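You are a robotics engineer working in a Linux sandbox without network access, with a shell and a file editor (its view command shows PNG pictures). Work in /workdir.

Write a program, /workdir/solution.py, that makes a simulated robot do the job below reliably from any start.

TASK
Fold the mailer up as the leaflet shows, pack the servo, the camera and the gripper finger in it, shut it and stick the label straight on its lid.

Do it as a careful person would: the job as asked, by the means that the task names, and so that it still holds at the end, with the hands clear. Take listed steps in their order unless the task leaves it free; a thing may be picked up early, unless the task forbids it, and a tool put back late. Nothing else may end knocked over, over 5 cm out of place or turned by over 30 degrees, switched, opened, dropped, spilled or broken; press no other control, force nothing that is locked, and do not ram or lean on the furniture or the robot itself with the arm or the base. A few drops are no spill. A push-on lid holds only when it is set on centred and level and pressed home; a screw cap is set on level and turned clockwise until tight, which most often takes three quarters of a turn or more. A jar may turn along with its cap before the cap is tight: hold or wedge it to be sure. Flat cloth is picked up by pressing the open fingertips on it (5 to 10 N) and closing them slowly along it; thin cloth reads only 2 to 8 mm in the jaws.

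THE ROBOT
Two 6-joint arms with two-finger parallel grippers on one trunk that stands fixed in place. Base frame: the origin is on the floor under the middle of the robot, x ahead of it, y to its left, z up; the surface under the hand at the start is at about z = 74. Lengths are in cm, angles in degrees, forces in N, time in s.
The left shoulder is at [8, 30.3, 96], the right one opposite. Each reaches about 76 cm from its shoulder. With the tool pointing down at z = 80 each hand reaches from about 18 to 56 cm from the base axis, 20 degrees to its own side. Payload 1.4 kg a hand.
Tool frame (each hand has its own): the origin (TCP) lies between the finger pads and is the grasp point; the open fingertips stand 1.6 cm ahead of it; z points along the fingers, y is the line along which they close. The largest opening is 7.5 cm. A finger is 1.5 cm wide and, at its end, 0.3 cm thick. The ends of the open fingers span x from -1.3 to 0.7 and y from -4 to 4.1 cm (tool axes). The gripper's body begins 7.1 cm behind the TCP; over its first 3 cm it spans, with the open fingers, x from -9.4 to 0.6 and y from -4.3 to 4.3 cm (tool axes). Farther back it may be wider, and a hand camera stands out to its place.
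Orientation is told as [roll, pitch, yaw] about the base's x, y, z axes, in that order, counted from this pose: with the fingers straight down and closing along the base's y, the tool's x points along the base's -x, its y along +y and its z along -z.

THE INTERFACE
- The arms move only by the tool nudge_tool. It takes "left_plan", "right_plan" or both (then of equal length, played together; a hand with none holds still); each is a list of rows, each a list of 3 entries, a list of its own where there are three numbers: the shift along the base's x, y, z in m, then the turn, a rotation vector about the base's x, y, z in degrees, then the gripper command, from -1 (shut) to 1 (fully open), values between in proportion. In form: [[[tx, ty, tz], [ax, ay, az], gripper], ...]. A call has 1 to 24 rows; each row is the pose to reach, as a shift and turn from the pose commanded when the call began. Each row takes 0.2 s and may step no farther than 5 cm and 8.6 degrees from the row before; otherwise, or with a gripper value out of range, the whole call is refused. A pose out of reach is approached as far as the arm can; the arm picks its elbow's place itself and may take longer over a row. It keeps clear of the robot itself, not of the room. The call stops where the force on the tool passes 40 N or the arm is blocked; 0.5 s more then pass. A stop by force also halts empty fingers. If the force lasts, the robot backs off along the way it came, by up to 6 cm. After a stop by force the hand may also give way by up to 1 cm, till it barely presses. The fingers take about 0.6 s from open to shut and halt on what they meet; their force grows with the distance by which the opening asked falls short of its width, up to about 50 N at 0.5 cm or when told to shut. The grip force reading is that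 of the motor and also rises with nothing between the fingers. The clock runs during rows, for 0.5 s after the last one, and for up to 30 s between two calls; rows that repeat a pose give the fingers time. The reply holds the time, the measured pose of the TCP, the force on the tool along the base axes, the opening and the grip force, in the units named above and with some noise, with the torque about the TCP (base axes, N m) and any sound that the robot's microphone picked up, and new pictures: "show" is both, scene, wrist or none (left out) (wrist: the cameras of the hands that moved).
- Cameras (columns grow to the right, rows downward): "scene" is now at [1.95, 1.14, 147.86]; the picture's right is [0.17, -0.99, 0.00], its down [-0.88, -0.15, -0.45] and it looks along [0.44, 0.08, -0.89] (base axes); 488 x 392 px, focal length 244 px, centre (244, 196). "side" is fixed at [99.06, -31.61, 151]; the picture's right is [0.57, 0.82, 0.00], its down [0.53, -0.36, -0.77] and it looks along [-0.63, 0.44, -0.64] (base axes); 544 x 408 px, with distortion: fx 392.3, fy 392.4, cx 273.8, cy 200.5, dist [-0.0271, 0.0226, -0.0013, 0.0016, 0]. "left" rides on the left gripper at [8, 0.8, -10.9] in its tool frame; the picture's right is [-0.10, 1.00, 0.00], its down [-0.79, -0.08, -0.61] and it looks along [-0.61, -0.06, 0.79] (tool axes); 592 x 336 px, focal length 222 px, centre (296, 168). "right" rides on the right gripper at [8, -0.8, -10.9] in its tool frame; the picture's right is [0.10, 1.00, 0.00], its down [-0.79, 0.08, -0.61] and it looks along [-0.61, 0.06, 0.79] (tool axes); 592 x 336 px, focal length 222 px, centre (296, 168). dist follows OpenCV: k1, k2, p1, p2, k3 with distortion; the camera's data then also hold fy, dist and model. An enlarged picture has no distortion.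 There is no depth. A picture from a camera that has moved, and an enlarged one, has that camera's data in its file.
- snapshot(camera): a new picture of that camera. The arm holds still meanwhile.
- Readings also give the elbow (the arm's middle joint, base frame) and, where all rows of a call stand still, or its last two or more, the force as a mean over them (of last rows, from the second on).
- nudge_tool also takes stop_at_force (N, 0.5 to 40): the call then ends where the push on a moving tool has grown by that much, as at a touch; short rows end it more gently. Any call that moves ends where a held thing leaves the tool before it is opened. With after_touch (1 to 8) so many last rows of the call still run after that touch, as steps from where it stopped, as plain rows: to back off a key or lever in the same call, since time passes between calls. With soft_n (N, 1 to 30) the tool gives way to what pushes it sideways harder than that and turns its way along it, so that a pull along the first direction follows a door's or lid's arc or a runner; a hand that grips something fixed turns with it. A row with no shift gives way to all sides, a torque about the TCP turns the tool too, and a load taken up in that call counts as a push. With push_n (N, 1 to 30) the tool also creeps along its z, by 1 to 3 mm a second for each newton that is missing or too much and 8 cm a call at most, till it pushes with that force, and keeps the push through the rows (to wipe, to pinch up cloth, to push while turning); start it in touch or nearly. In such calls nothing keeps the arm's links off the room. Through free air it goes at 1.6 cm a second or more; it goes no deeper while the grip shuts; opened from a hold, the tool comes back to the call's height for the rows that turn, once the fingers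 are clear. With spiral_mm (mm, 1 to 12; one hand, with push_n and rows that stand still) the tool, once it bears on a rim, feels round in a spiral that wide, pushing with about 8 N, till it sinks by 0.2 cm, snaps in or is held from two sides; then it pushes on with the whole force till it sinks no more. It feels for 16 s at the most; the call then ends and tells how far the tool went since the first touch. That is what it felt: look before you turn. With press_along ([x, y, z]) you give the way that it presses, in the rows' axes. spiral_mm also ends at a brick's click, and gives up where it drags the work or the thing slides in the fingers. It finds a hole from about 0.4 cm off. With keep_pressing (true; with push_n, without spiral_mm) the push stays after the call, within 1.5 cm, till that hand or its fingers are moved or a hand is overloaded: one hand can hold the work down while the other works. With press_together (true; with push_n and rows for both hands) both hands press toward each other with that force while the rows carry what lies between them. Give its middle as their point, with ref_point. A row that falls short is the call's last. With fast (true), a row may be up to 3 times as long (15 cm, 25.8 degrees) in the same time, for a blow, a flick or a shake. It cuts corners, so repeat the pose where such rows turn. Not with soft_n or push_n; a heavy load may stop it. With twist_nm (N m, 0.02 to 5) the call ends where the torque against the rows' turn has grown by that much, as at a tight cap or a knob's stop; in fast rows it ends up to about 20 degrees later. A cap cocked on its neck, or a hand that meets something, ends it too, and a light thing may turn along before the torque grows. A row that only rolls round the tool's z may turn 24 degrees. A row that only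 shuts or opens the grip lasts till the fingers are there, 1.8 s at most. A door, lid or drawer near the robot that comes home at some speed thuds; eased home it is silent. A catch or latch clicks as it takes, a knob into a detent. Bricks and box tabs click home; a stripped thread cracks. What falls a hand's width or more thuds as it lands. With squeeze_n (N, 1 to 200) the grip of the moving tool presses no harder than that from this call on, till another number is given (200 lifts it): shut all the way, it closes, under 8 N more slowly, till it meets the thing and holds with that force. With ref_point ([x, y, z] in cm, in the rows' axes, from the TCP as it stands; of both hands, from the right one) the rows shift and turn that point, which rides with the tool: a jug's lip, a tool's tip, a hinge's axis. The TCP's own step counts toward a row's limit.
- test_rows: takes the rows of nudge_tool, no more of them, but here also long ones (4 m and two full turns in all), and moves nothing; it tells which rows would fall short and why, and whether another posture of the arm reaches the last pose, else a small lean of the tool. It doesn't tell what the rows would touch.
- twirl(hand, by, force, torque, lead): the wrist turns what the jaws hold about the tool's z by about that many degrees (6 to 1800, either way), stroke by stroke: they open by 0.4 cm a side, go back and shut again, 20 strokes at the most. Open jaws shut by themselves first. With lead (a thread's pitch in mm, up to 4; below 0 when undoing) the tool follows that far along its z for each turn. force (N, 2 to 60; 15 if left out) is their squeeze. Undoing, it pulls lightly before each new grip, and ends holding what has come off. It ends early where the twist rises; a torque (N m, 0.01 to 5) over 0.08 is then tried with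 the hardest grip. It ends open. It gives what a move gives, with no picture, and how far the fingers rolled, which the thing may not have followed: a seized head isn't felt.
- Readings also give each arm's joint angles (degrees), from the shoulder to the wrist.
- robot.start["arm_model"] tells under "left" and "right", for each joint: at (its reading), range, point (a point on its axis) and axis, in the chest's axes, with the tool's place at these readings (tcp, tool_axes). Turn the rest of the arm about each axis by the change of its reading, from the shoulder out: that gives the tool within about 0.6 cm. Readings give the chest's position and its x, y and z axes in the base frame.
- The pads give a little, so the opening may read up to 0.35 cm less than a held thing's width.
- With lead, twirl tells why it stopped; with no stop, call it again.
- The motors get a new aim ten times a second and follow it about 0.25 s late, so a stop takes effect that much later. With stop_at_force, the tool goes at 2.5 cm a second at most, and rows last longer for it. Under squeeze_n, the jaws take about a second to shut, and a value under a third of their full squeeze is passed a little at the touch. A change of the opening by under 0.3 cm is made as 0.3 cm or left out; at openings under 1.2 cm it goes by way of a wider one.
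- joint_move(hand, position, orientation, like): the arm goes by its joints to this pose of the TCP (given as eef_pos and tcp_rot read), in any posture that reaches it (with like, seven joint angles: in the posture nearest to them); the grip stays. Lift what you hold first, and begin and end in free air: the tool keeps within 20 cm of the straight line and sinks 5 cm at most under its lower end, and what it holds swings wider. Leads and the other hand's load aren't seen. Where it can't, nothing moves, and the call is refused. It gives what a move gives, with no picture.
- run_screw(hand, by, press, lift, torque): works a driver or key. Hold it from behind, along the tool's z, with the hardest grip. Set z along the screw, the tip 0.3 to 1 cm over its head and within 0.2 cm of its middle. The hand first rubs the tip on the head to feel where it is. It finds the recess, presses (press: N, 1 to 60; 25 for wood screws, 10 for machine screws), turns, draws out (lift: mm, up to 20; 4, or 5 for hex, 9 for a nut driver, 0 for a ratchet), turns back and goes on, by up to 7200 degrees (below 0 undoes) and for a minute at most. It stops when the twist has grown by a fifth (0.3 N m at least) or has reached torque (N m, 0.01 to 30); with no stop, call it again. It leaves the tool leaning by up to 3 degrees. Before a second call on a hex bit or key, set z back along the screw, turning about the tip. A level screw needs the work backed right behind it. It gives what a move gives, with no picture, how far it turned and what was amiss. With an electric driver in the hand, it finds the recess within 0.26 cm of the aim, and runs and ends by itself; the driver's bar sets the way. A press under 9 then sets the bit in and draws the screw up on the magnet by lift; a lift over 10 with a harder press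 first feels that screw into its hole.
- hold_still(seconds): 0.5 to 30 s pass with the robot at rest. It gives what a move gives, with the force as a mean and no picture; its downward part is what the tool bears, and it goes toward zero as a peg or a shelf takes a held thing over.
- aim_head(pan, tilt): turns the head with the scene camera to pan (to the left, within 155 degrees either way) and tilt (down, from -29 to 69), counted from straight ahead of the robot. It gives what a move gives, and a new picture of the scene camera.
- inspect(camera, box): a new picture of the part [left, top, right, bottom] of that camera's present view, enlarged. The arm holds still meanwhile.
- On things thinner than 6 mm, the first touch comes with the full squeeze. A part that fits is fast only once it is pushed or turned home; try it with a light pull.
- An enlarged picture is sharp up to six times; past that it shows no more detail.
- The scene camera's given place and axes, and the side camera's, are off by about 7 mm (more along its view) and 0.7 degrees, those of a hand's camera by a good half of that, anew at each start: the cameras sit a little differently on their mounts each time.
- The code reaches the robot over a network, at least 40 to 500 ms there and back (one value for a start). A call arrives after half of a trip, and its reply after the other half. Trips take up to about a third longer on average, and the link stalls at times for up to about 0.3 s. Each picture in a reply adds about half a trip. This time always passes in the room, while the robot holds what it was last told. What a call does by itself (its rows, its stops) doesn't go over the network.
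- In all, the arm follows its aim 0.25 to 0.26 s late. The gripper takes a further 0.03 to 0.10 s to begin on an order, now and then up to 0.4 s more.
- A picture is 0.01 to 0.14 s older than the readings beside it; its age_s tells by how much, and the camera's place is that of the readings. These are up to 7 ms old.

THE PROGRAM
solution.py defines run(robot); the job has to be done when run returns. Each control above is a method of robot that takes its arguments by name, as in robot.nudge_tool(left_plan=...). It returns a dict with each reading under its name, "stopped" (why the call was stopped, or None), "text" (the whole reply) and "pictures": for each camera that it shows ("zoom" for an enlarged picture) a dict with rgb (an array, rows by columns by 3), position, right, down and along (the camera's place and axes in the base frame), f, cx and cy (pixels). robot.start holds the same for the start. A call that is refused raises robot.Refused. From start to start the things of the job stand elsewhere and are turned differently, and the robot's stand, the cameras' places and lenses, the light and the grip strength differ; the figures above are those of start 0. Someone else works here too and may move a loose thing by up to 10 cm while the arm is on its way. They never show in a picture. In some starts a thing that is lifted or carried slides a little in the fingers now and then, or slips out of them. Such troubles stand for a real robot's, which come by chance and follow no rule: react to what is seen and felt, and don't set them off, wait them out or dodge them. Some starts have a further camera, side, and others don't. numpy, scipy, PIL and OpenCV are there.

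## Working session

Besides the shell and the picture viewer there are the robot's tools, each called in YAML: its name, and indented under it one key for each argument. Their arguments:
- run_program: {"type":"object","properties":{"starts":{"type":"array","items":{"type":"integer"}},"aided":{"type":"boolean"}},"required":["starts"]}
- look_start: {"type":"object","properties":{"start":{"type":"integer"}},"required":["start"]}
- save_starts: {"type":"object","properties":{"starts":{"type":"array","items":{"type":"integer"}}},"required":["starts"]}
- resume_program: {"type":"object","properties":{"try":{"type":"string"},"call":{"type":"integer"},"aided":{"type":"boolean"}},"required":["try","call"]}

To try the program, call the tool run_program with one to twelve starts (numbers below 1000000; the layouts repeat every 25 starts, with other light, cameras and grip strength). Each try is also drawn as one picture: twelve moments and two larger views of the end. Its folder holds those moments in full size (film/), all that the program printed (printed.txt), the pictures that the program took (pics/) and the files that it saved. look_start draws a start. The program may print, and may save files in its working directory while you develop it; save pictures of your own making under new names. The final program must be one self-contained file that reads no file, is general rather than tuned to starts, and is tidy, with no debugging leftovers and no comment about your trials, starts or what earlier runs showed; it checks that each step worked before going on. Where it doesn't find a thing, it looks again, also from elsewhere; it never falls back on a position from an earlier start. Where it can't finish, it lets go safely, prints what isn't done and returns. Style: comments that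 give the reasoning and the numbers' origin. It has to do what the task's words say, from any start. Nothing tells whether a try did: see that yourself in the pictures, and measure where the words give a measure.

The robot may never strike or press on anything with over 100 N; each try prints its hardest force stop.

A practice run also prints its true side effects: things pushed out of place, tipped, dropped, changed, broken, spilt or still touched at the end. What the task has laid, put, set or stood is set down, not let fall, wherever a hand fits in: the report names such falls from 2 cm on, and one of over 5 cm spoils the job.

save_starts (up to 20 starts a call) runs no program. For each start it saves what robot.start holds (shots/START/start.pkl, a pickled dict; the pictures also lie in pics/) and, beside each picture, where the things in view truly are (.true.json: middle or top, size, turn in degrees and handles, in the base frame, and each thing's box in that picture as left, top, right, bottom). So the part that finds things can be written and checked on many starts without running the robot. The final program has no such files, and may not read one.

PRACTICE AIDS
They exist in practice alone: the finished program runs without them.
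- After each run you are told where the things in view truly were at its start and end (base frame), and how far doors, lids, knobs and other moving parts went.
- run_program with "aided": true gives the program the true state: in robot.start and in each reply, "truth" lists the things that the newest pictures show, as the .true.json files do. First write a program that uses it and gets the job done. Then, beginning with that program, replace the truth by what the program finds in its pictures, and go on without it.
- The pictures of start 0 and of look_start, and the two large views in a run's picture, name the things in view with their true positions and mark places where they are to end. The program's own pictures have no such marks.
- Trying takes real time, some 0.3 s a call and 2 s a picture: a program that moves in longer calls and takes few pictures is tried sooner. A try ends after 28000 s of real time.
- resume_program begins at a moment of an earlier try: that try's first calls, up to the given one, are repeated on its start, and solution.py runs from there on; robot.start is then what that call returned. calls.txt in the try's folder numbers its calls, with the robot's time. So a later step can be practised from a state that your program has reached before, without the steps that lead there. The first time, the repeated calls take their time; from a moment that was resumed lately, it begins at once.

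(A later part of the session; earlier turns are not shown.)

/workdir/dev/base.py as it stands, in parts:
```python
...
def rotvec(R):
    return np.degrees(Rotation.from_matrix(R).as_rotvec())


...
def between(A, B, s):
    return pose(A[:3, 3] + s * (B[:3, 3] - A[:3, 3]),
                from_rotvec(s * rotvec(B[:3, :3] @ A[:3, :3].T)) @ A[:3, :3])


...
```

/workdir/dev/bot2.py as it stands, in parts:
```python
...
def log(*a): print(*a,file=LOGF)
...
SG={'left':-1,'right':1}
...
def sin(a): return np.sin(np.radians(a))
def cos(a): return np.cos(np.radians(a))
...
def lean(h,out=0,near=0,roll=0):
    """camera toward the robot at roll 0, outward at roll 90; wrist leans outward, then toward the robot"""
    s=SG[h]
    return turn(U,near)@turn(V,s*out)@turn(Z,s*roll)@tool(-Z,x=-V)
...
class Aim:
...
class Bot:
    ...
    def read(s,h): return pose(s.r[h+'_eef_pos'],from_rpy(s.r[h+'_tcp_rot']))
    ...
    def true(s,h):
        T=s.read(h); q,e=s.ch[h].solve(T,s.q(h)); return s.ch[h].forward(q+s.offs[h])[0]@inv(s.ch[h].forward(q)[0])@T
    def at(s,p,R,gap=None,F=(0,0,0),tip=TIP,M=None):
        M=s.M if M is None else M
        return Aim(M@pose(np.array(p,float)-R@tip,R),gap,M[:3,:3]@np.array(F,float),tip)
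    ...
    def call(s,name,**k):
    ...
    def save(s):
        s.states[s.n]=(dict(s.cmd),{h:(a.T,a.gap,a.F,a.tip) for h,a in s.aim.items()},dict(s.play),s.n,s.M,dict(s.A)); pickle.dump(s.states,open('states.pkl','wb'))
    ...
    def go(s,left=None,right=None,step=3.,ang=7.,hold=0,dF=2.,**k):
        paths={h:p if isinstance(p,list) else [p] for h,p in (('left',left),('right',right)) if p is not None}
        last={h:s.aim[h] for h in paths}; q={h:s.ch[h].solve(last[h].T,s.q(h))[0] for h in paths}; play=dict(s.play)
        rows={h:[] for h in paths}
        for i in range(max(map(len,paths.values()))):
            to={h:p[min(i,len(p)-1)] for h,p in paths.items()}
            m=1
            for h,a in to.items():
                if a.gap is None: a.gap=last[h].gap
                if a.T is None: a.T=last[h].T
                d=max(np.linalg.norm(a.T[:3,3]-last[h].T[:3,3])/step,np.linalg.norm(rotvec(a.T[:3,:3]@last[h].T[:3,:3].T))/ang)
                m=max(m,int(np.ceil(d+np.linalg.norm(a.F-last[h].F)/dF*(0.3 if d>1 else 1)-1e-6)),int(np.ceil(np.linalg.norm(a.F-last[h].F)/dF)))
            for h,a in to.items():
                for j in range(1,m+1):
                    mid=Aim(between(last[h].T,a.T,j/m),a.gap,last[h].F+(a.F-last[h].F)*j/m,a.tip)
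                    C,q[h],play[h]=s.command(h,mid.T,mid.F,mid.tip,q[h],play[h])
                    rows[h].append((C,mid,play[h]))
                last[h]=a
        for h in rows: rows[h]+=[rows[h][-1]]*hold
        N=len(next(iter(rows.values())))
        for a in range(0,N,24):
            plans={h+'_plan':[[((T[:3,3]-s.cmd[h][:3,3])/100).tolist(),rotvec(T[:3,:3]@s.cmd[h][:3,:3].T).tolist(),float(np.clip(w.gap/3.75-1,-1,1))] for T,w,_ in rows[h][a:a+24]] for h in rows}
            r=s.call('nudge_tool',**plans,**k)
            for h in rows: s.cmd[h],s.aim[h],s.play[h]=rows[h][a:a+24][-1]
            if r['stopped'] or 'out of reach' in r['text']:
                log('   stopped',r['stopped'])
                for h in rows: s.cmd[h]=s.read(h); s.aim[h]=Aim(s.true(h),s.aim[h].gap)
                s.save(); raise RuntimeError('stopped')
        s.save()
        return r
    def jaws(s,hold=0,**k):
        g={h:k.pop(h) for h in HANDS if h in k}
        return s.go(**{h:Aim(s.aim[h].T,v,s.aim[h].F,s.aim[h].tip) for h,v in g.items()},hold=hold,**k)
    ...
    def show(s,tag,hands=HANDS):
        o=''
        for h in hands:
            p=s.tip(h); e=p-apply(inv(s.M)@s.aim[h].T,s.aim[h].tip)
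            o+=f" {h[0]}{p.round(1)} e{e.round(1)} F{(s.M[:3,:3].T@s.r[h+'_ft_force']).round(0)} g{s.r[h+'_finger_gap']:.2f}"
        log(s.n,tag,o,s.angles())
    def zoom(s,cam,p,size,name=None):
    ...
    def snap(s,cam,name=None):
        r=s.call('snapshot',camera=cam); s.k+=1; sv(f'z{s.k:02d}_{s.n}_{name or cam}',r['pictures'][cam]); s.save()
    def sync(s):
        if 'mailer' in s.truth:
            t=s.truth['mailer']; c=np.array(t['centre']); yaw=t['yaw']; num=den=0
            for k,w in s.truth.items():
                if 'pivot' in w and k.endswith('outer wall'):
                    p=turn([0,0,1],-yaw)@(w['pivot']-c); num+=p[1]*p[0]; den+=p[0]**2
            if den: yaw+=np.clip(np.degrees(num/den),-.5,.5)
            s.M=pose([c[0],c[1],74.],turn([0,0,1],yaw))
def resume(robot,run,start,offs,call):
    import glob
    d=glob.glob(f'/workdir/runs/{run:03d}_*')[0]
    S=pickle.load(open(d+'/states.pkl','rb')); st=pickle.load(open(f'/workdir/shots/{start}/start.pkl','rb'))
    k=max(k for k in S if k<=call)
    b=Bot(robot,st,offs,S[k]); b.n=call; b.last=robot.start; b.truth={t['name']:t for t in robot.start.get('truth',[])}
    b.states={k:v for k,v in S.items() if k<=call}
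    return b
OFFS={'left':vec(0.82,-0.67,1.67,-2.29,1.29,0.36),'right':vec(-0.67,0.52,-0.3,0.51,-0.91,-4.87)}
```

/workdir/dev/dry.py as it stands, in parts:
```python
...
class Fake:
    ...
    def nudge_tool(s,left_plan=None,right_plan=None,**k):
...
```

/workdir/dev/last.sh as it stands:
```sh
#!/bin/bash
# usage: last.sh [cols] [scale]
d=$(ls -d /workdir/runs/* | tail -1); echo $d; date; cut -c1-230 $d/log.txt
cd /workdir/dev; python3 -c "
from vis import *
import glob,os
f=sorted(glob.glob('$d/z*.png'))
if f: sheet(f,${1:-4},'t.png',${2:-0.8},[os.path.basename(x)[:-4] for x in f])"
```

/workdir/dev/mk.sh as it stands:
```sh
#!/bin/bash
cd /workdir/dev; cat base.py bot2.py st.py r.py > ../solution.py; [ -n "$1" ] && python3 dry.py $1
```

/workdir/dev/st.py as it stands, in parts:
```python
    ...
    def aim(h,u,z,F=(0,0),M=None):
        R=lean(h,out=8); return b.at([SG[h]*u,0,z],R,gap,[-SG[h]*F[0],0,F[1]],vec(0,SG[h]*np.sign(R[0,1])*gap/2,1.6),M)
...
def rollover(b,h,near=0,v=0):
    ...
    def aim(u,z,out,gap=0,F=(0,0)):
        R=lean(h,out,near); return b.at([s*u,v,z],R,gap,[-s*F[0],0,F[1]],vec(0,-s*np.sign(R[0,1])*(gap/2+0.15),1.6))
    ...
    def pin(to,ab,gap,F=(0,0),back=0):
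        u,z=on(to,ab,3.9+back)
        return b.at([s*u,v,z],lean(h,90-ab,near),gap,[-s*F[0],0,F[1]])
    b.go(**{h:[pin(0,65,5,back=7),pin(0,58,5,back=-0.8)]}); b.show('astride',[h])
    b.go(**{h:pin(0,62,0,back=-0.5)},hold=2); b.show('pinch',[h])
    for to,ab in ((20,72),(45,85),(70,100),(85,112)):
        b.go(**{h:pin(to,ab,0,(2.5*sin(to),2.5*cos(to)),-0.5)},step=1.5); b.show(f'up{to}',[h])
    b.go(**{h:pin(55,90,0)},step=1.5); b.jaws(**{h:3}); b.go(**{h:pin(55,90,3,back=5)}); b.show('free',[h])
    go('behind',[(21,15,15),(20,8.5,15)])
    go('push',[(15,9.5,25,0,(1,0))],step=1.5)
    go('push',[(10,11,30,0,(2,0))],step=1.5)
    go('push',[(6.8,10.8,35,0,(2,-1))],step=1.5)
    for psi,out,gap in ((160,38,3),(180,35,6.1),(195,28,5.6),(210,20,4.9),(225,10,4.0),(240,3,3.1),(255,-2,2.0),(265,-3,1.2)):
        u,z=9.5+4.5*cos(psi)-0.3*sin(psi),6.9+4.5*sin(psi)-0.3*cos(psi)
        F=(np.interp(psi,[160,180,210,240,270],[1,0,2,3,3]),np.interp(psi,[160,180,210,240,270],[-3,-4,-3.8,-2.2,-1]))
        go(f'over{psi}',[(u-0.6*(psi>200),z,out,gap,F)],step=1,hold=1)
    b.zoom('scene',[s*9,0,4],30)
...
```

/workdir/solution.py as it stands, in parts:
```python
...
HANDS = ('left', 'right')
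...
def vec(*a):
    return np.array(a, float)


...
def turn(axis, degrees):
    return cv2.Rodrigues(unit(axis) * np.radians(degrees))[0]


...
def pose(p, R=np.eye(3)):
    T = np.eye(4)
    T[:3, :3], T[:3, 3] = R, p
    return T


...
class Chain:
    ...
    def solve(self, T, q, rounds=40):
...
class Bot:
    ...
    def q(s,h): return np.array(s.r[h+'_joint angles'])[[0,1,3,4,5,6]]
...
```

```bash
cd /workdir/dev; ./last.sh 3 0.9
```

```text
/workdir/runs/029_start9
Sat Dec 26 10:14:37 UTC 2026
13 astride  r[18.7  0.   2.6] e[-0.1  0.  -0.2] F[1. 1. 1.] g5.00 Lt=0.8 Rt=1.1 Ri=43.6 M=[38.5, -0.7, 74.1],-91.0,0
14 pinch  r[18.7 -0.2  2.9] e[-0.1 -0.2 -0.2] F[-0.  1. -1.] g0.21 Lt=0.8 Ro=4.9 Rt=3.6 Ri=53 M=[38.5, -0.7, 74.1],-91.0,0
15 up20  r[17.4 -0.2  6. ] e[-0.5 -0.2  0.1] F[ 0.  1. -2.] g0.21 Lt=0.8 Li=42.9 Ro=28 Rt=2.4 Ri=40.9 M=[38.4, -0.7, 74.1],-91.0,0
16 up45  r[14.6 -0.2  8.8] e[-0.8 -0.2  0. ] F[ 1.  1. -3.] g0.21 Lt=0.8 Li=42.9 Ro=54.5 Ri=29.2 M=[38.4, -0.7, 74.2],-91.0,0
17 up70  r[11.2 -0.3 10. ] e[-0.6 -0.3 -0.4] F[ 2. -4. -3.] g0.21 Lt=0.8 Li=42.9 Ro=77.6 Rt=-1.3 Ri=23 M=[38.4, -0.7, 74.2],-91.0,0
18 up85  r[ 8.6 -0.2 10.1] e[-0.6 -0.2 -0.6] F[ 5. -5. -3.] g0.21 Lt=0.8 Li=42.9 Ro=93.6 Rt=-2 Ri=19.6 M=[38.5, -0.8, 74.2],-91.0,0
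21 free  r[13.8 -0.1 15.1] e[-0.2 -0.1  0. ] F[-1. -0. -2.] g3.01 Lt=0.8 Li=42.9 Ro=43.9 Ri=38.1 M=[38.5, -0.8, 74.1],-91.0,0
22 behind  r[20.  -0.2  8.4] e[-0.  -0.2 -0.1] F[ 0. -1.  2.] g0.00 Lt=0.8 Li=42.9 Ro=43.9 Ri=38.1 M=[38.5, -0.8, 74.1],-91.0,0
23 push  r[14.7 -0.3  9.3] e[-0.3 -0.3 -0.2] F[ 1. -1.  0.] g0.00 Lt=0.8 Li=42.9 Ro=50.4 Rt=0.9 Ri=42.5 M=[38.5, -0.8, 74.1],-91.0,0
24 push  r[ 9.5  0.  11.2] e[-0.5  0.   0.2] F[ 1. -1.  0.] g0.00 Lt=0.8 Li=42.9 Ro=74.5 Rt=2.1 Ri=47.5 M=[38.5, -0.8, 74.1],-91.0,0
25 push  r[ 6.5 -0.1 10.7] e[-0.3 -0.1 -0.1] F[ 2. -2.  1.] g0.00 Lt=0.8 Li=42.9 Ro=84.3 Rt=3.7 Ri=55.4 M=[38.5, -0.8, 74.1],-91.0,0
26 over160  r[5.1 0.  8.4] e[-0.   0.  -0.3] F[-0. -0.  3.] g2.99 Lt=0.8 Li=42.9 Ro=72.5 Rt=10.3 Ri=109.2 M=[38.5, -0.8, 74.1],-91.0,0
27 over180  r[ 5.8 -0.1  6.1] e[ 0.8 -0.1 -1.1] F[-1.  2.  2.] g6.08 Lt=0.8 Ro=34 Rt=11 Ri=154.7 M=[38.5, -0.8, 74.1],-91.0,0
28 over195  r[ 5.7 -0.2  5.3] e[ 0.5 -0.2 -0.7] F[ 2. -1.  3.] g5.58 Lt=0.8 Ro=30.7 Rt=9.7 Ri=154.8 M=[38.5, -0.8, 74.1],-91.0,0
29 over210  r[ 5.  -0.2  4.4] e[-0.1 -0.2 -0.5] F[ 1. -1.  2.] g4.88 Lt=0.8 Ro=37.8 Rt=8 Ri=154.8 M=[38.5, -0.8, 74.1],-91.0,0
30 over225  r[ 5.1 -0.2  3.7] e[-0.8 -0.2 -0.2] F[ 1. -1.  2.] g3.98 Lt=0.8 Ro=39.9 Rt=6.7 Ri=152.6 M=[38.5, -0.8, 74.1],-91.0,0
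31 over240  r[5.2 0.1 3.3] e[-1.7  0.1  0.1] F[ 0. -1.  1.] g3.08 Lt=0.8 Ro=38.3 Rt=4.1 Ri=141.3 M=[38.5, -0.8, 74.1],-91.0,0
32 over255  r[6.1 0.1 2.8] e[-1.9  0.1  0.1] F[ 1. -2.  1.] g1.98 Lt=0.8 Ro=39.1 Rt=4.8 Ri=140.4 M=[38.5, -0.8, 74.1],-91.0,0
33 over265  r[7.  0.3 2.4] e[-1.8  0.3 -0. ] F[ 1. -1.  0.] g1.18 Lt=0.8 Ro=35.6 Rt=1.5 Ri=89.9 M=[38.5, -0.8, 74.1],-91.0,0
34 pic 1 None Lt=0.8 Ro=35.6 Rt=1.5 Ri=89.5 M=[38.5, -0.8, 74.1],-91.0,0
35 squeeze  r[8.2 0.1 1.9] e[-1.3  0.1 -0.4] F[-1.  1.  0.] g0.00 Lt=0.8 Ro=35.6 Rt=1.5 Ri=89.4 M=[38.5, -0.8, 74.1],-91.0,0
36 pic 2 None Lt=0.8 Ro=35.6 Rt=1.5 Ri=89.4 M=[38.5, -0.8, 74.1],-91.0,0
37 open  r[ 9.2 -0.3  1.9] e[-0.3 -0.3 -0.4] F[-1. -0.  0.] g3.00 Lt=0.8 Ro=33.7 Rt=0.5 Ri=83.7 M=[38.5, -0.8, 74.1],-91.0,0
38 off  r[ 9.3 -0.1 12. ] e[-0.2 -0.1  0. ] F[-0. -1. -1.] g3.00 Lt=0.8 Li=42.8 Ro=33.6 Ri=82.6 M=[38.5, -0.8, 74.1],-91.0,0
39 pic 3 None Lt=0.8 Li=42.8 Ro=33.6 Ri=82.6 M=[38.5, -0.8, 74.1],-91.0,0
```

View /workdir/runs/029_start9/film.png

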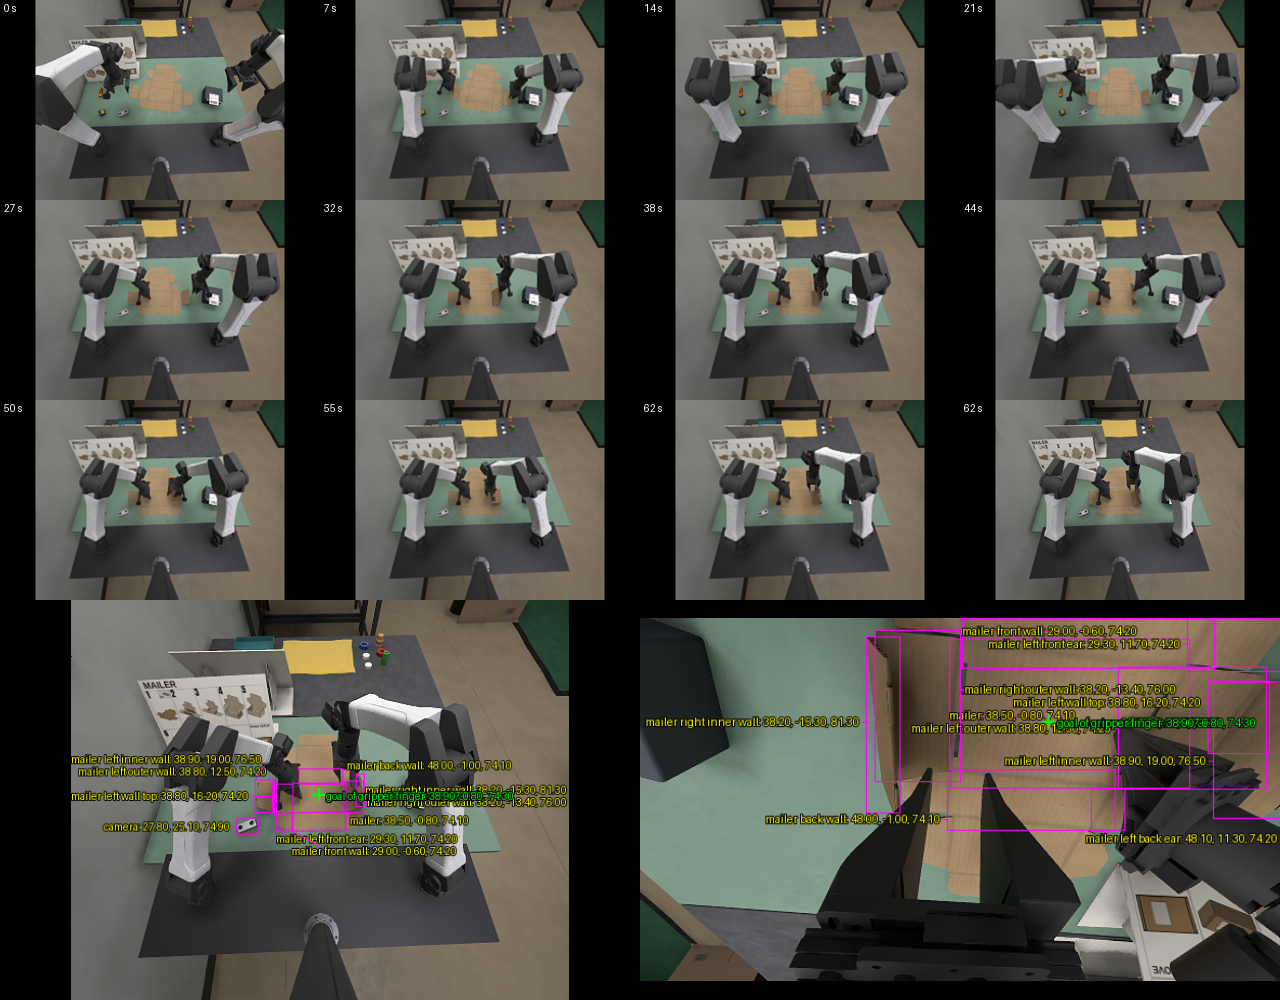

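```bash
cd /workdir/dev; python3 - <<'E'
s=open('st.py').read()
a=s.index("    go('behind'")
s=s[:a]+'''def tuck(b,h,near=0,v=0):
    s=SG[h]
    def tips(I,O,F=(0,0)):
        I,O=np.array(I),np.array(O); d=O-I; m=(I+O)/2
        return b.at([s*m[0],v,m[1]],lean(h,np.degrees(np.arctan2(-d[1],d[0])),near),min(7.5,np.hypot(*d)),[-s*F[0],0,F[1]])
    def go(tag,pts,**k): b.go(**{h:[tips(*p) for p in pts]},**k); b.show(tag,[h])
    go('behind',[((18,16),(25,14)),((17.5,9.5),(24.5,7.5))])
    go('push',[((12,10.5),(18.3,6.4),(1,0))],step=1.5)
    go('push',[((7,10.8),(12.7,6),(2,0))],step=1.5)
    for psi,O,F in ((150,(10.6,4.6),(3,-1)),(180,(10,4.2),(3,-3)),(200,(10,3.8),(3,-3.5)),(220,(10,3.3),(4,-3)),(240,(10,3),(5,-2)),(255,(10,2.8),(5,-1.5)),(265,(10,2.7),(4,-1))):
        I=9.5+4.3*cos(psi)+0.2*sin(psi),6.9+4.3*sin(psi)-0.2*cos(psi)
        go(f'over{psi}',[(I,O,F)],step=1,hold=1)
    b.zoom('scene',[s*9,0,4],30)
    R=lean(h,0,near)
    b.go(**{h:b.at([s*9.5,v,2.5],R,0,[-s*2,0,-2])},hold=3); b.show('squeeze',[h])
    b.snap(h)
    b.go(**{h:b.at([s*9.5,v,2.5],R,3)},hold=3); b.show('open',[h])
    b.go(**{h:b.at([s*9.5,v,12],R,3)},hold=3); b.show('off',[h])
    b.zoom('scene',[s*9,0,4],30)
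'''
open('st.py','w').write(s)
E
cat > r.py <<'E'
def run(robot):
    b=resume(robot,29,9,OFFS,21); b.sync()
    tuck(b,'right')
E
./mk.sh; head -30 ../runs/029_start9/calls.txt
```

```text
1 2.9 s nudge_tool
2 4.6 s nudge_tool
3 7.4 s nudge_tool
4 9.7 s nudge_tool
5 12.2 s nudge_tool
6 14.3 s nudge_tool
7 16.2 s nudge_tool
8 17.6 s nudge_tool
9 21.4 s nudge_tool
10 21.6 s inspect
11 24.2 s nudge_tool
12 26.7 s nudge_tool
13 28.6 s nudge_tool
14 29.9 s nudge_tool
15 31.1 s nudge_tool
16 32.4 s nudge_tool
17 33.9 s nudge_tool
18 35.2 s nudge_tool
19 36.8 s nudge_tool
20 37.9 s nudge_tool
21 39.0 s nudge_tool
22 40.9 s nudge_tool
23 42.3 s nudge_tool
24 43.8 s nudge_tool
25 45.1 s nudge_tool
26 46.8 s nudge_tool
27 48.3 s nudge_tool
28 49.5 s nudge_tool
29 50.8 s nudge_tool
30 52.1 s nudge_tool
```

resume_program:
  try: "029_start9"
  call: 21
  aided: true

```text
start 9: the program crashed; ended at 51 s after 8 calls; force stops 0; side effects: spares box is still touched; spares box right side is still touched; spares box right inner is still touched; picture: runs/030_start9/film.png
truly, at the start (base frame, cm): mailer middle [41.5, -2.2, 74.1], turned -100.0 degrees; servo middle [28.5, 40.4, 74.9], turned 28.0 degrees; mailer inside top [41.9, -2.3, 74.3], turned -100.0 degrees; camera middle [27.8, 25.1, 74.9], turned 112.0 degrees; gripper finger middle [45.3, 44.8, 74.9], turned 16.0 degrees; label middle [33.0, -38.2, 81.5], turned -105.0 degrees; mailer left front ear middle [34.4, 11.6, 74.1], turned to -0.0 degrees (shut 90.0, open 0.0); label feeder middle [37.1, -39.3, 77.7], turned -105.0 degrees; mailer left inner wall middle [45.2, 18.1, 74.1], turned to 0.0 degrees (shut 90.0, open 0.0); mailer left wall top middle [44.5, 14.5, 74.1], turned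 to 0.0 degrees (shut 90.0, open 0.0); mailer left outer wall middle [43.9, 10.8, 74.1], turned to 0.0 degrees (shut 90.0, open 0.0); mailer front wall middle [32.1, -0.5, 74.1], turned to 0.0 degrees (shut 90.0, open 0.0); mailer left back ear middle [53.0, 8.2, 74.1], turned to 0.0 degrees (shut 90.0, open 0.0); mailer right inner wall middle [37.8, -22.5, 74.1], turned to 0.0 degrees (shut 90.0, open 0.0); mailer right wall top middle [38.5, -18.9, 74.1], turned to 0.0 degrees (shut 90.0, open 0.0); mailer back wall middle [50.9, -3.9, 74.1], turned to -0.0 degrees (shut 90.0, open 0.0)
truly, at the end (base frame, cm): mailer middle [38.4, -0.7, 74.1], turned -91.0 degrees; servo middle [28.5, 40.4, 74.9], turned 28.0 degrees; mailer inside top [38.8, -0.7, 74.3], turned -91.0 degrees; camera middle [27.8, 25.1, 74.9], turned 112.0 degrees; gripper finger middle [45.3, 44.8, 74.9], turned 16.0 degrees; label middle [33.0, -38.2, 81.5], turned -105.0 degrees; mailer right wall top middle [38.3, -6.6, 80.1], turned to 6.9 degrees (shut 90.0, open 0.0); mailer right inner wall middle [38.4, -4.6, 77.5], turned to 107.8 degrees (shut 90.0, open 0.0); mailer right outer wall middle [38.3, -8.7, 77.0], turned to 123.5 degrees (shut 90.0, open 0.0); mailer left outer wall middle [38.7, 12.5, 74.2], turned to 0.3 degrees (shut 90.0, open 0.0); mailer left wall top middle [38.8, 16.2, 74.2], turned to 0.8 degrees (shut 90.0, open 0.0); mailer left front ear middle [29.3, 11.7, 74.2], turned to 0.2 degrees (shut 90.0, open 0.0); mailer left back ear middle [48.1, 11.3, 74.2], turned to 0.2 degrees (shut 90.0, open 0.0); mailer front wall middle [28.9, -0.5, 74.2], turned to 0.2 degrees (shut 90.0, open 0.0); mailer back wall middle [48.0, -0.9, 74.2], turned to 0.1 degrees (shut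 90.0, open 0.0); mailer right back ear middle [47.6, -13.2, 74.2], turned to 0.0 degrees (shut 90.0, open 0.0)
truly, parts that move: mailer left front ear turns from 90 (shut) to 0 (open) degrees: -0 at the start, -0 to 0.2 on the way, 0.2 at the end; mailer left inner wall turns from 90 (shut) to 0 (open) degrees: 0 at the start, 0 to 42.9 on the way, 42.9 at the end; mailer left wall top turns from 90 (shut) to 0 (open) degrees: 0 at the start, 0 to 0.8 on the way, 0.8 at the end; mailer left outer wall turns from 90 (shut) to 0 (open) degrees: 0 at the start, 0 to 0.4 on the way, 0.3 at the end; mailer front wall turns from 90 (shut) to 0 (open) degrees: 0 at the start, 0 to 0.2 on the way, 0.2 at the end; mailer left back ear turns from 90 (shut) to 0 (open) degrees: 0 at the start, 0 to 0.2 on the way, 0.2 at the end; mailer right inner wall turns from 90 (shut) to 0 (open) degrees: 0 at the start, 0 to 107.8 on the way, 107.8 at the end; mailer right wall top turns from 90 (shut) to 0 (open) degrees: 0 at the start, -2 to 8.2 on the way, 6.9 at the end
Traceback (most recent call last):
  File "solution.py", line 283, in run
    tuck(b,'right')
    ~~~~^^^^^^^^^^^
  File "solution.py", line 273, in tuck
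    go(f'over{psi}',[(I,O,F)],step=1,hold=1)
    ~~^^^^^^^^^^^^^^^^^^^^^^^^^^^^^^^^^^^^^^
  File "solution.py", line 267, in go
    def go(tag,pts,**k): b.go(**{h:[tips(*p) for p in pts]},**k); b.show(tag,[h])
                         ~~~~^^^^^^^^^^^^^^^^^^^^^^^^^^^^^^^^^^^
  File "solution.py", line 181, in go
    s.save(); raise RuntimeError('stopped')
              ^^^^^^^^^^^^^^^^^^^^^^^^^^^^^
RuntimeError: stopped
```

```bash
cd /workdir/dev; ./last.sh 3 0.9
```

```text
/workdir/runs/030_start9
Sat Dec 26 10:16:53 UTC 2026
22 behind  r[21.1 -0.2  8.4] e[ 0.1 -0.2 -0.1] F[ 1. -0.  1.] g7.32 Lt=0.8 Li=42.9 Ro=43.9 Ri=38.1 M=[38.5, -0.8, 74.1],-91.0,0
23 push  r[14.9 -0.1  8.4] e[-0.3 -0.1 -0.1] F[1. 1. 0.] g7.32 Lt=0.8 Li=42.9 Ro=64 Rt=1.9 Ri=48.3 M=[38.5, -0.8, 74.1],-91.0,0
24 push  r[ 9.5 -0.   8.5] e[-0.4 -0.   0.1] F[-0.  0.  1.] g7.32 Lt=0.8 Li=42.9 Ro=84.1 Rt=3.1 Ri=52.3 M=[38.5, -0.8, 74.1],-91.0,0
25 over150  r[ 7.6 -0.   7.4] e[-0.7 -0.   0.4] F[1. 0. 2.] g6.62 Lt=0.8 Li=42.9 Ro=91.3 Rt=3.9 Ri=58.9 M=[38.5, -0.8, 74.1],-91.0,0
26 over180  r[ 6.7 -0.   5.9] e[-0.9 -0.   0.3] F[ 1. -2.  2.] g5.63 Lt=0.8 Li=42.9 Ro=102.1 Rt=6.2 Ri=70.7 M=[38.5, -0.8, 74.1],-91.0,0
27 over200  r[6.3 0.  5.1] e[-1.4  0.   0.4] F[ 0. -1.  2.] g4.94 Lt=0.8 Ro=110.3 Rt=8.2 Ri=78.7 M=[38.5, -0.8, 74.1],-91.0,0
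28 over220  r[5.8 0.  4.5] e[-2.2  0.   0.7] F[ 0. -2.  3.] g4.08 Lt=0.8 Ro=120.1 Rt=8.2 Ri=83.2 M=[38.5, -0.8, 74.1],-91.0,0
   # 29 ['stopped in row 3 (right hand): the held thing left the tool; the commanded pose is now the measured one']
   stopped stopped in row 3 (right hand): the held thing left the tool; the commanded pose is now the measured one
```

```bash
cd /workdir/dev; python3 - <<'E'
s=open('bot2.py').read()
a=s.index("        N=len(next(iter(rows.values())))"); c=s.index("    def jaws(")
s=s[:a]+'''        slips=0
        while rows[next(iter(rows))]:
            while any(np.linalg.norm(r[0][0][:3,3]-s.cmd[h][:3,3])>4.8 or np.linalg.norm(rotvec(r[0][0][:3,:3]@s.cmd[h][:3,:3].T))>8.4 for h,r in rows.items()):
                for h,r in rows.items(): r.insert(0,(between(s.cmd[h],r[0][0],0.5),)+r[0][1:])
            plans={h+'_plan':[[((T[:3,3]-s.cmd[h][:3,3])/100).tolist(),rotvec(T[:3,:3]@s.cmd[h][:3,:3].T).tolist(),float(np.clip(w.gap/3.75-1,-1,1))] for T,w,_ in rows[h][:24]] for h in rows}
            r=s.call('nudge_tool',**plans,**k)
            if r['stopped'] and 'held thing left' in r['stopped'] and slips<5:
                n=int(r['stopped'].split('row ')[1].split()[0]); slips+=1
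                for h in rows: s.cmd[h]=s.read(h); rows[h]=rows[h][n-1:]
                continue
            for h in rows: s.cmd[h],s.aim[h],s.play[h]=rows[h][:24][-1]; rows[h]=rows[h][24:]
            if r['stopped'] or 'out of reach' in r['text']:
                log('   stopped',r['stopped'])
                for h in rows: s.cmd[h]=s.read(h); s.aim[h]=Aim(s.true(h),s.aim[h].gap)
                s.save(); raise RuntimeError('stopped')
        s.save()
        return r
'''+s[c:]
open('bot2.py','w').write(s)
s=open('st.py').read()
s=s.replace("((150,(10.6,4.6),(3,-1)),(180,(10,4.2),(3,-3)),(200,(10,3.8),(3,-3.5)),(220,(10,3.3),(4,-3)),(240,(10,3),(5,-2)),(255,(10,2.8),(5,-1.5)),(265,(10,2.7),(4,-1)))","((150,(10.6,4.6),(1,-1)),(180,(10,4.2),(0,-3)),(200,(10,3.8),(0,-3)),(220,(10,3.3),(0,-2.5)),(240,(10,3),(0.5,-2)),(255,(10,2.8),(1,-1.5)),(265,(10,2.7),(1,-1)))")
s=s.replace("b.go(**{h:[tips(*p) for p in pts]},**k); b.show(tag,[h])","b.go(**{h:[tips(*p) for p in pts]},**k); b.show(tag)")
s=s.replace("R,0,[-s*2,0,-2])},hold=3)","R,0,[-s*0.5,0,-2])},hold=3)")
open('st.py','w').write(s)
E
./mk.sh
```

```text
(no output)
```

resume_program:
  try: "029_start9"
  call: 21
  aided: true

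```text
start 9: the program ran to its end; ended at 60 s after 16 calls; force stops 0; side effects: spares box is still touched; picture: runs/031_start9/film.png
truly, at the start (base frame, cm): mailer middle [41.5, -2.2, 74.1], turned -100.0 degrees; servo middle [28.5, 40.4, 74.9], turned 28.0 degrees; mailer inside top [41.9, -2.3, 74.3], turned -100.0 degrees; camera middle [27.8, 25.1, 74.9], turned 112.0 degrees; gripper finger middle [45.3, 44.8, 74.9], turned 16.0 degrees; label middle [33.0, -38.2, 81.5], turned -105.0 degrees; mailer left front ear middle [34.4, 11.6, 74.1], turned to -0.0 degrees (shut 90.0, open 0.0); label feeder middle [37.1, -39.3, 77.7], turned -105.0 degrees; mailer left inner wall middle [45.2, 18.1, 74.1], turned to 0.0 degrees (shut 90.0, open 0.0); mailer left wall top middle [44.5, 14.5, 74.1], turned to 0.0 degrees (shut 90.0, open 0.0); mailer left outer wall middle [43.9, 10.8, 74.1], turned to 0.0 degrees (shut 90.0, open 0.0); mailer front wall middle [32.1, -0.5, 74.1], turned to 0.0 degrees (shut 90.0, open 0.0); mailer left back ear middle [53.0, 8.2, 74.1], turned to 0.0 degrees (shut 90.0, open 0.0); mailer right inner wall middle [37.8, -22.5, 74.1], turned to 0.0 degrees (shut 90.0, open 0.0); mailer right wall top middle [38.5, -18.9, 74.1], turned to 0.0 degrees (shut 90.0, open 0.0); mailer back wall middle [50.9, -3.9, 74.1], turned to -0.0 degrees (shut 90.0, open 0.0)
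truly, at the end (base frame, cm): mailer middle [38.5, -0.7, 74.1], turned -91.0 degrees; servo middle [28.5, 40.4, 74.9], turned 28.0 degrees; mailer inside top [38.9, -0.8, 74.3], turned -91.0 degrees; camera middle [27.8, 25.1, 74.9], turned 112.0 degrees; gripper finger middle [45.3, 44.8, 74.9], turned 16.0 degrees; label middle [33.0, -38.2, 81.5], turned -105.0 degrees; mailer right inner wall middle [38.2, -12.0, 81.7], turned to 89.9 degrees (shut 90.0, open 0.0); mailer left outer wall middle [38.8, 12.5, 74.2], turned to 0.1 degrees (shut 90.0, open 0.0); mailer right wall top middle [38.2, -14.9, 79.9], turned to 10.6 degrees (shut 90.0, open 0.0); mailer left wall top middle [38.8, 16.2, 74.2], turned to 0.8 degrees (shut 90.0, open 0.0); mailer left front ear middle [29.3, 11.7, 74.2], turned to 0.2 degrees (shut 90.0, open 0.0); mailer right outer wall middle [38.2, -12.7, 76.9], turned to 52.5 degrees (shut 90.0, open 0.0); mailer left back ear middle [48.2, 11.3, 74.2], turned to 0.2 degrees (shut 90.0, open 0.0); mailer front wall middle [29.0, -0.5, 74.2], turned to 0.1 degrees (shut 90.0, open 0.0); mailer back wall middle [48.1, -0.9, 74.1], turned to 0.0 degrees (shut 90.0, open 0.0); mailer left inner wall middle [38.9, 19.0, 76.5], turned to 42.7 degrees (shut 90.0, open 0.0)
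truly, parts that move: mailer left front ear turns from 90 (shut) to 0 (open) degrees: -0 at the start, -0 to 0.2 on the way, 0.2 at the end; mailer left inner wall turns from 90 (shut) to 0 (open) degrees: 0 at the start, 0 to 42.9 on the way, 42.7 at the end; mailer left wall top turns from 90 (shut) to 0 (open) degrees: 0 at the start, 0 to 0.8 on the way, 0.8 at the end; mailer left outer wall turns from 90 (shut) to 0 (open) degrees: 0 at the start, 0 to 0.2 on the way, 0.1 at the end; mailer front wall turns from 90 (shut) to 0 (open) degrees: 0 at the start, 0 to 0.1 on the way, 0.1 at the end; mailer left back ear turns from 90 (shut) to 0 (open) degrees: 0 at the start, 0 to 0.2 on the way, 0.2 at the end; mailer right inner wall turns from 90 (shut) to 0 (open) degrees: 0 at the start, 0 to 154.4 on the way, 89.9 at the end; mailer right wall top turns from 90 (shut) to 0 (open) degrees: 0 at the start, 0 to 25.8 on the way, 10.6 at the end
```

```bash
cd /workdir/dev; ./last.sh 3 0.9
```

```text
/workdir/runs/031_start9
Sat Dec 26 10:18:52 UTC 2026
22 behind  l[-6.5 -0.5 -0.2] e[-0.3 -0.4 -0.4] F[ 0. -0. 19.] g0.00 r[21.1 -0.2  8.4] e[ 0.1 -0.2 -0.1] F[1. 1. 1.] g7.32 Lt=0.8 Li=42.9 Ro=43.9 Ri=38.1 M=[38.5, -0.8, 74.1],-91.0,0
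23 push  l[-6.5 -0.5 -0.2] e[-0.3 -0.4 -0.4] F[-0.  0. 18.] g0.00 r[14.9 -0.1  8.4] e[-0.3 -0.1 -0.1] F[ 1.  2. -0.] g7.32 Lt=0.8 Li=42.9 Ro=63.7 Rt=2 Ri=49.4 M=[38.5, -0.8, 74.1],-91.0,0
24 push  l[-6.5 -0.5 -0.2] e[-0.3 -0.4 -0.4] F[-1.  0. 18.] g0.00 r[ 9.5 -0.   8.5] e[-0.4 -0.   0.1] F[ 0. -1.  1.] g7.32 Lt=0.8 Li=42.9 Ro=83.6 Rt=3.2 Ri=53 M=[38.5, -0.8, 74.1],-91.0,0
25 over150  l[-6.5 -0.5 -0.2] e[-0.3 -0.4 -0.4] F[-1. -1. 19.] g0.00 r[ 8.  -0.   7.1] e[-0.2 -0.   0.2] F[1. 0. 2.] g6.62 Lt=0.8 Li=42.9 Ro=85.7 Rt=5.6 Ri=66.9 M=[38.5, -0.8, 74.1],-91.0,0
26 over180  l[-6.5 -0.5 -0.2] e[-0.3 -0.4 -0.4] F[-1. -1. 20.] g0.00 r[ 7.7 -0.1  5.4] e[ 0.1 -0.1 -0.3] F[ 1. -0.  2.] g5.62 Lt=0.8 Ro=93.1 Rt=9.8 Ri=87.3 M=[38.5, -0.8, 74.1],-91.0,0
27 over200  l[-6.5 -0.5 -0.2] e[-0.3 -0.4 -0.4] F[-1.  0. 19.] g0.00 r[ 7.7 -0.   4.6] e[ 0.  -0.  -0.2] F[ 1. -2.  2.] g4.93 Lt=0.8 Ro=96.3 Rt=10.5 Ri=103.1 M=[38.5, -0.8, 74.1],-91.0,0
28 over220  l[-6.5 -0.5 -0.2] e[-0.3 -0.4 -0.4] F[-1. -1. 19.] g0.00 r[ 7.8 -0.   3.8] e[-0.3 -0.   0. ] F[-0. -1.  2.] g4.04 Lt=0.8 Ro=97.4 Rt=10.1 Ri=119.3 M=[38.5, -0.8, 74.1],-91.0,0
29 over240  l[-6.5 -0.5 -0.2] e[-0.3 -0.4 -0.4] F[-1. -1. 19.] g0.00 r[ 8.3 -0.   3.4] e[-0.3 -0.   0.2] F[ 2. -1.  2.] g2.86 Lt=0.8 Ro=94 Rt=8.9 Ri=138.5 M=[38.5, -0.8, 74.1],-91.0,0
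30 over255  l[-6.5 -0.5 -0.2] e[-0.3 -0.4 -0.4] F[ 0.  0. 19.] g0.00 r[ 9.  -0.1  3.1] e[-0.1 -0.1  0.3] F[ 3. -2.  3.] g1.69 Lt=0.8 Ro=92.2 Rt=8.9 Ri=154.4 M=[38.5, -0.8, 74.1],-91.0,0
31 over265  l[-6.5 -0.5 -0.2] e[-0.3 -0.4 -0.4] F[ 0. -0. 18.] g0.00 r[ 9.3 -0.1  3. ] e[-0.2 -0.1  0.3] F[ 3. -2.  4.] g1.02 Lt=0.8 Ro=92.9 Rt=19.5 Ri=154.3 M=[38.5, -0.8, 74.1],-91.0,0
32 pic 1 None Lt=0.8 Ro=93.3 Rt=19.7 Ri=154.3 M=[38.5, -0.8, 74.1],-91.0,0
33 squeeze  r[9.7 0.  3. ] e[0.2 0.  0.5] F[1. 1. 4.] g0.57 Lt=0.8 Ro=91 Rt=25.8 Ri=154.2 M=[38.5, -0.8, 74.1],-91.0,0
35 open  r[9.5 0.  2.9] e[0.  0.  0.4] F[-1.  1.  1.] g2.99 Lt=0.8 Ro=80.6 Rt=15.6 Ri=142.6 M=[38.5, -0.8, 74.1],-91.0,0
36 off  r[ 9.6 -0.  12. ] e[ 0.1 -0.   0. ] F[-1. -0. -0.] g2.97 Lt=0.8 Li=42.7 Ro=52.5 Rt=10.6 Ri=89.9 M=[38.5, -0.7, 74.1],-91.0,0
37 pic 3 None Lt=0.8 Li=42.7 Ro=52.5 Rt=10.6 Ri=89.9 M=[38.5, -0.7, 74.1],-91.0,0
```

```bash
cd /workdir/dev; cat >> st.py <<'E'
def about(p,axis,deg):
    return pose(p)@pose([0,0,0],turn(axis,deg))@pose(-np.array(p,float))
def rock(b,s,ths,near0,f):
    """s=+1: nose up about the back crease; s=-1: nose down about the front crease"""
    def pin(h,th,gap,back=0,F=0,ab=65):
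        R=lean(h,90-ab); n=R[:,1]
        R=turn(n*np.sign(n[0]),near0)@R
        p=vec(SG[h]*(17.3+3.3*cos(ab)),s*2.5,0.15+3.3*sin(ab))-back*R[:,2]
        a=b.at(p,R,gap,tip=vec(0,0,0),M=b.M@about([0,s*6.15,0.15],U,-s*th)); a.F=vec(0,0,-F); return a
    b.go(**{h:[pin(h,0,4.5,7,ab=60),pin(h,0,4.5,ab=57)] for h in HANDS}); b.show('astride')
    b.go(**{h:pin(h,0,0) for h in HANDS},hold=2); b.show('pinch')
    for th in ths:
        b.go(**{h:pin(h,th,0,F=f) for h in HANDS},step=1.5); b.show(f'rock{th}')
    b.zoom('scene',[0,5,5],70)
    b.go(**{h:[pin(h,25,0),pin(h,0,0)] for h in HANDS},step=1.5); b.show('back')
    b.jaws(left=3,right=3); b.go(**{h:pin(h,0,3,7) for h in HANDS}); b.show('free')
    b.zoom('scene',[0,5,5],70)
E
cat > r.py <<'E'
def run(robot):
    b=resume(robot,28,9,OFFS,10); b.sync()
    rock(b,1,(15,30,45,58),33,1.5); b.sync()
    rock(b,-1,(15,30,45,55),-22,3)
E
cat > dry2.py <<'E'
# dry run of a resumed experiment: the fake robot starts from the saved command
import sys,re,pickle,glob
src=open('/workdir/dev/dry.py').read().rsplit('R=Fake',1)[0]; exec(src)
m=re.search(r'resume\(robot,(\d+),(\d+),\w+,(\d+)\)',open('/workdir/dev/r.py').read())
R=Fake(int(m[2]) if m else int(sys.argv[1]))
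if m:
    S=pickle.load(open(glob.glob(f'/workdir/runs/{int(m[1]):03d}_*')[0]+'/states.pkl','rb')); k=max(k for k in S if k<=int(m[3]))
    for h in HANDS:
        T0=R.T[h]
        for t in np.linspace(0,1,20): R.q[h]=R.ch[h].solve(between(T0,S[k][0][h],t),R.q[h])[0]
        R.T[h]=S[k][0][h]
    R.nudge_tool(left_plan=[[[0,0,0],[0,0,0],S[k][1]['left'][1]/3.75-1]],right_plan=[[[0,0,0],[0,0,0],S[k][1]['right'][1]/3.75-1]]); R.start=dict(R.r); R.__dict__['n']=k
runpy.run_path('/workdir/solution.py')['run'](R); print('dry ok',R.r['t'])
E
sed -i 's/dry.py/dry2.py/' mk.sh; ./mk.sh 9 2>&1 | tail -5
```

```text
dry ok 24.900000000000006
```

resume_program:
  try: "028_start9"
  call: 10
  aided: true

```text
start 9: the program crashed; ended at 45 s after 16 calls; force stops 0; side effects: spares box right inner is still touched; spares box left inner is still touched; picture: runs/032_start9/film.png
truly, at the start (base frame, cm): mailer middle [41.5, -2.2, 74.1], turned -100.0 degrees; servo middle [28.5, 40.4, 74.9], turned 28.0 degrees; mailer inside top [41.9, -2.3, 74.3], turned -100.0 degrees; camera middle [27.8, 25.1, 74.9], turned 112.0 degrees; gripper finger middle [45.3, 44.8, 74.9], turned 16.0 degrees; label middle [33.0, -38.2, 81.5], turned -105.0 degrees; mailer left front ear middle [34.4, 11.6, 74.1], turned to -0.0 degrees (shut 90.0, open 0.0); label feeder middle [37.1, -39.3, 77.7], turned -105.0 degrees; mailer left inner wall middle [45.2, 18.1, 74.1], turned to 0.0 degrees (shut 90.0, open 0.0); mailer left wall top middle [44.5, 14.5, 74.1], turned to 0.0 degrees (shut 90.0, open 0.0); mailer left outer wall middle [43.9, 10.8, 74.1], turned to 0.0 degrees (shut 90.0, open 0.0); mailer front wall middle [32.1, -0.5, 74.1], turned to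 0.0 degrees (shut 90.0, open 0.0); mailer left back ear middle [53.0, 8.2, 74.1], turned to 0.0 degrees (shut 90.0, open 0.0); mailer right inner wall middle [37.8, -22.5, 74.1], turned to 0.0 degrees (shut 90.0, open 0.0); mailer right wall top middle [38.5, -18.9, 74.1], turned to 0.0 degrees (shut 90.0, open 0.0); mailer back wall middle [50.9, -3.9, 74.1], turned to -0.0 degrees (shut 90.0, open 0.0)
truly, at the end (base frame, cm): mailer middle [31.7, 0.0, 78.9], turned -90.0 degrees; servo middle [28.5, 40.4, 74.9], turned 28.0 degrees; mailer inside top [31.9, 0.0, 79.3], turned -90.0 degrees; camera middle [27.8, 25.1, 74.9], turned 112.0 degrees; gripper finger middle [45.3, 44.8, 74.9], turned 16.0 degrees; label middle [33.0, -38.2, 81.5], turned -105.0 degrees; mailer right inner wall middle [30.5, -18.7, 80.5], turned to 67.8 degrees (shut 90.0, open 0.0); mailer left inner wall middle [30.0, 18.7, 80.8], turned to 65.0 degrees (shut 90.0, open 0.0); mailer right wall top middle [32.4, -17.0, 78.2], turned to 4.7 degrees (shut 90.0, open 0.0); mailer left wall top middle [32.0, 16.9, 78.5], turned to 4.2 degrees (shut 90.0, open 0.0); mailer right outer wall middle [32.1, -13.2, 78.6], turned to -7.5 degrees (shut 90.0, open 0.0); mailer left outer wall middle [31.8, 13.2, 78.7], turned to -4.5 degrees (shut 90.0, open 0.0); mailer right front ear middle [23.9, -12.3, 74.5], turned to 0.0 degrees (shut 90.0, open 0.0); mailer left front ear middle [23.7, 12.2, 74.6], turned to 0.2 degrees (shut 90.0, open 0.0); mailer right back ear middle [38.2, -12.3, 85.7], turned to 0.0 degrees (shut 90.0, open 0.0); mailer left back ear middle [38.1, 12.3, 85.7], turned to 0.2 degrees (shut 90.0, open 0.0)
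truly, parts that move: mailer left front ear turns from 90 (shut) to 0 (open) degrees: -0 at the start, -0 to 0.2 on the way, 0.2 at the end; mailer left inner wall turns from 90 (shut) to 0 (open) degrees: 0 at the start, 0 to 86.2 on the way, 65 at the end; mailer left wall top turns from 90 (shut) to 0 (open) degrees: 0 at the start, 0 to 13 on the way, 4.2 at the end; mailer left outer wall turns from 90 (shut) to 0 (open) degrees: 0 at the start, -6.1 to 1.7 on the way, -4.5 at the end; mailer front wall turns from 90 (shut) to 0 (open) degrees: 0 at the start, 0 to 0 on the way, 0 at the end; mailer left back ear turns from 90 (shut) to 0 (open) degrees: 0 at the start, 0 to 0.2 on the way, 0.2 at the end; mailer right inner wall turns from 90 (shut) to 0 (open) degrees: 0 at the start, 0 to 86.9 on the way, 67.8 at the end; mailer right wall top turns from 90 (shut) to 0 (open) degrees: 0 at the start, 0 to 13.7 on the way, 4.7 at the end
Traceback (most recent call last):
  File "solution.py", line 307, in run
    rock(b,-1,(15,30,45,55),-22,3)
    ~~~~^^^^^^^^^^^^^^^^^^^^^^^^^^
  File "solution.py", line 299, in rock
    b.go(**{h:pin(h,th,0,F=f) for h in HANDS},step=1.5); b.show(f'rock{th}')
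    ~~~~^^^^^^^^^^^^^^^^^^^^^^^^^^^^^^^^^^^^^^^^^^^^^^^
  File "solution.py", line 187, in go
    s.save(); raise RuntimeError('stopped')
              ^^^^^^^^^^^^^^^^^^^^^^^^^^^^^
RuntimeError: stopped
```

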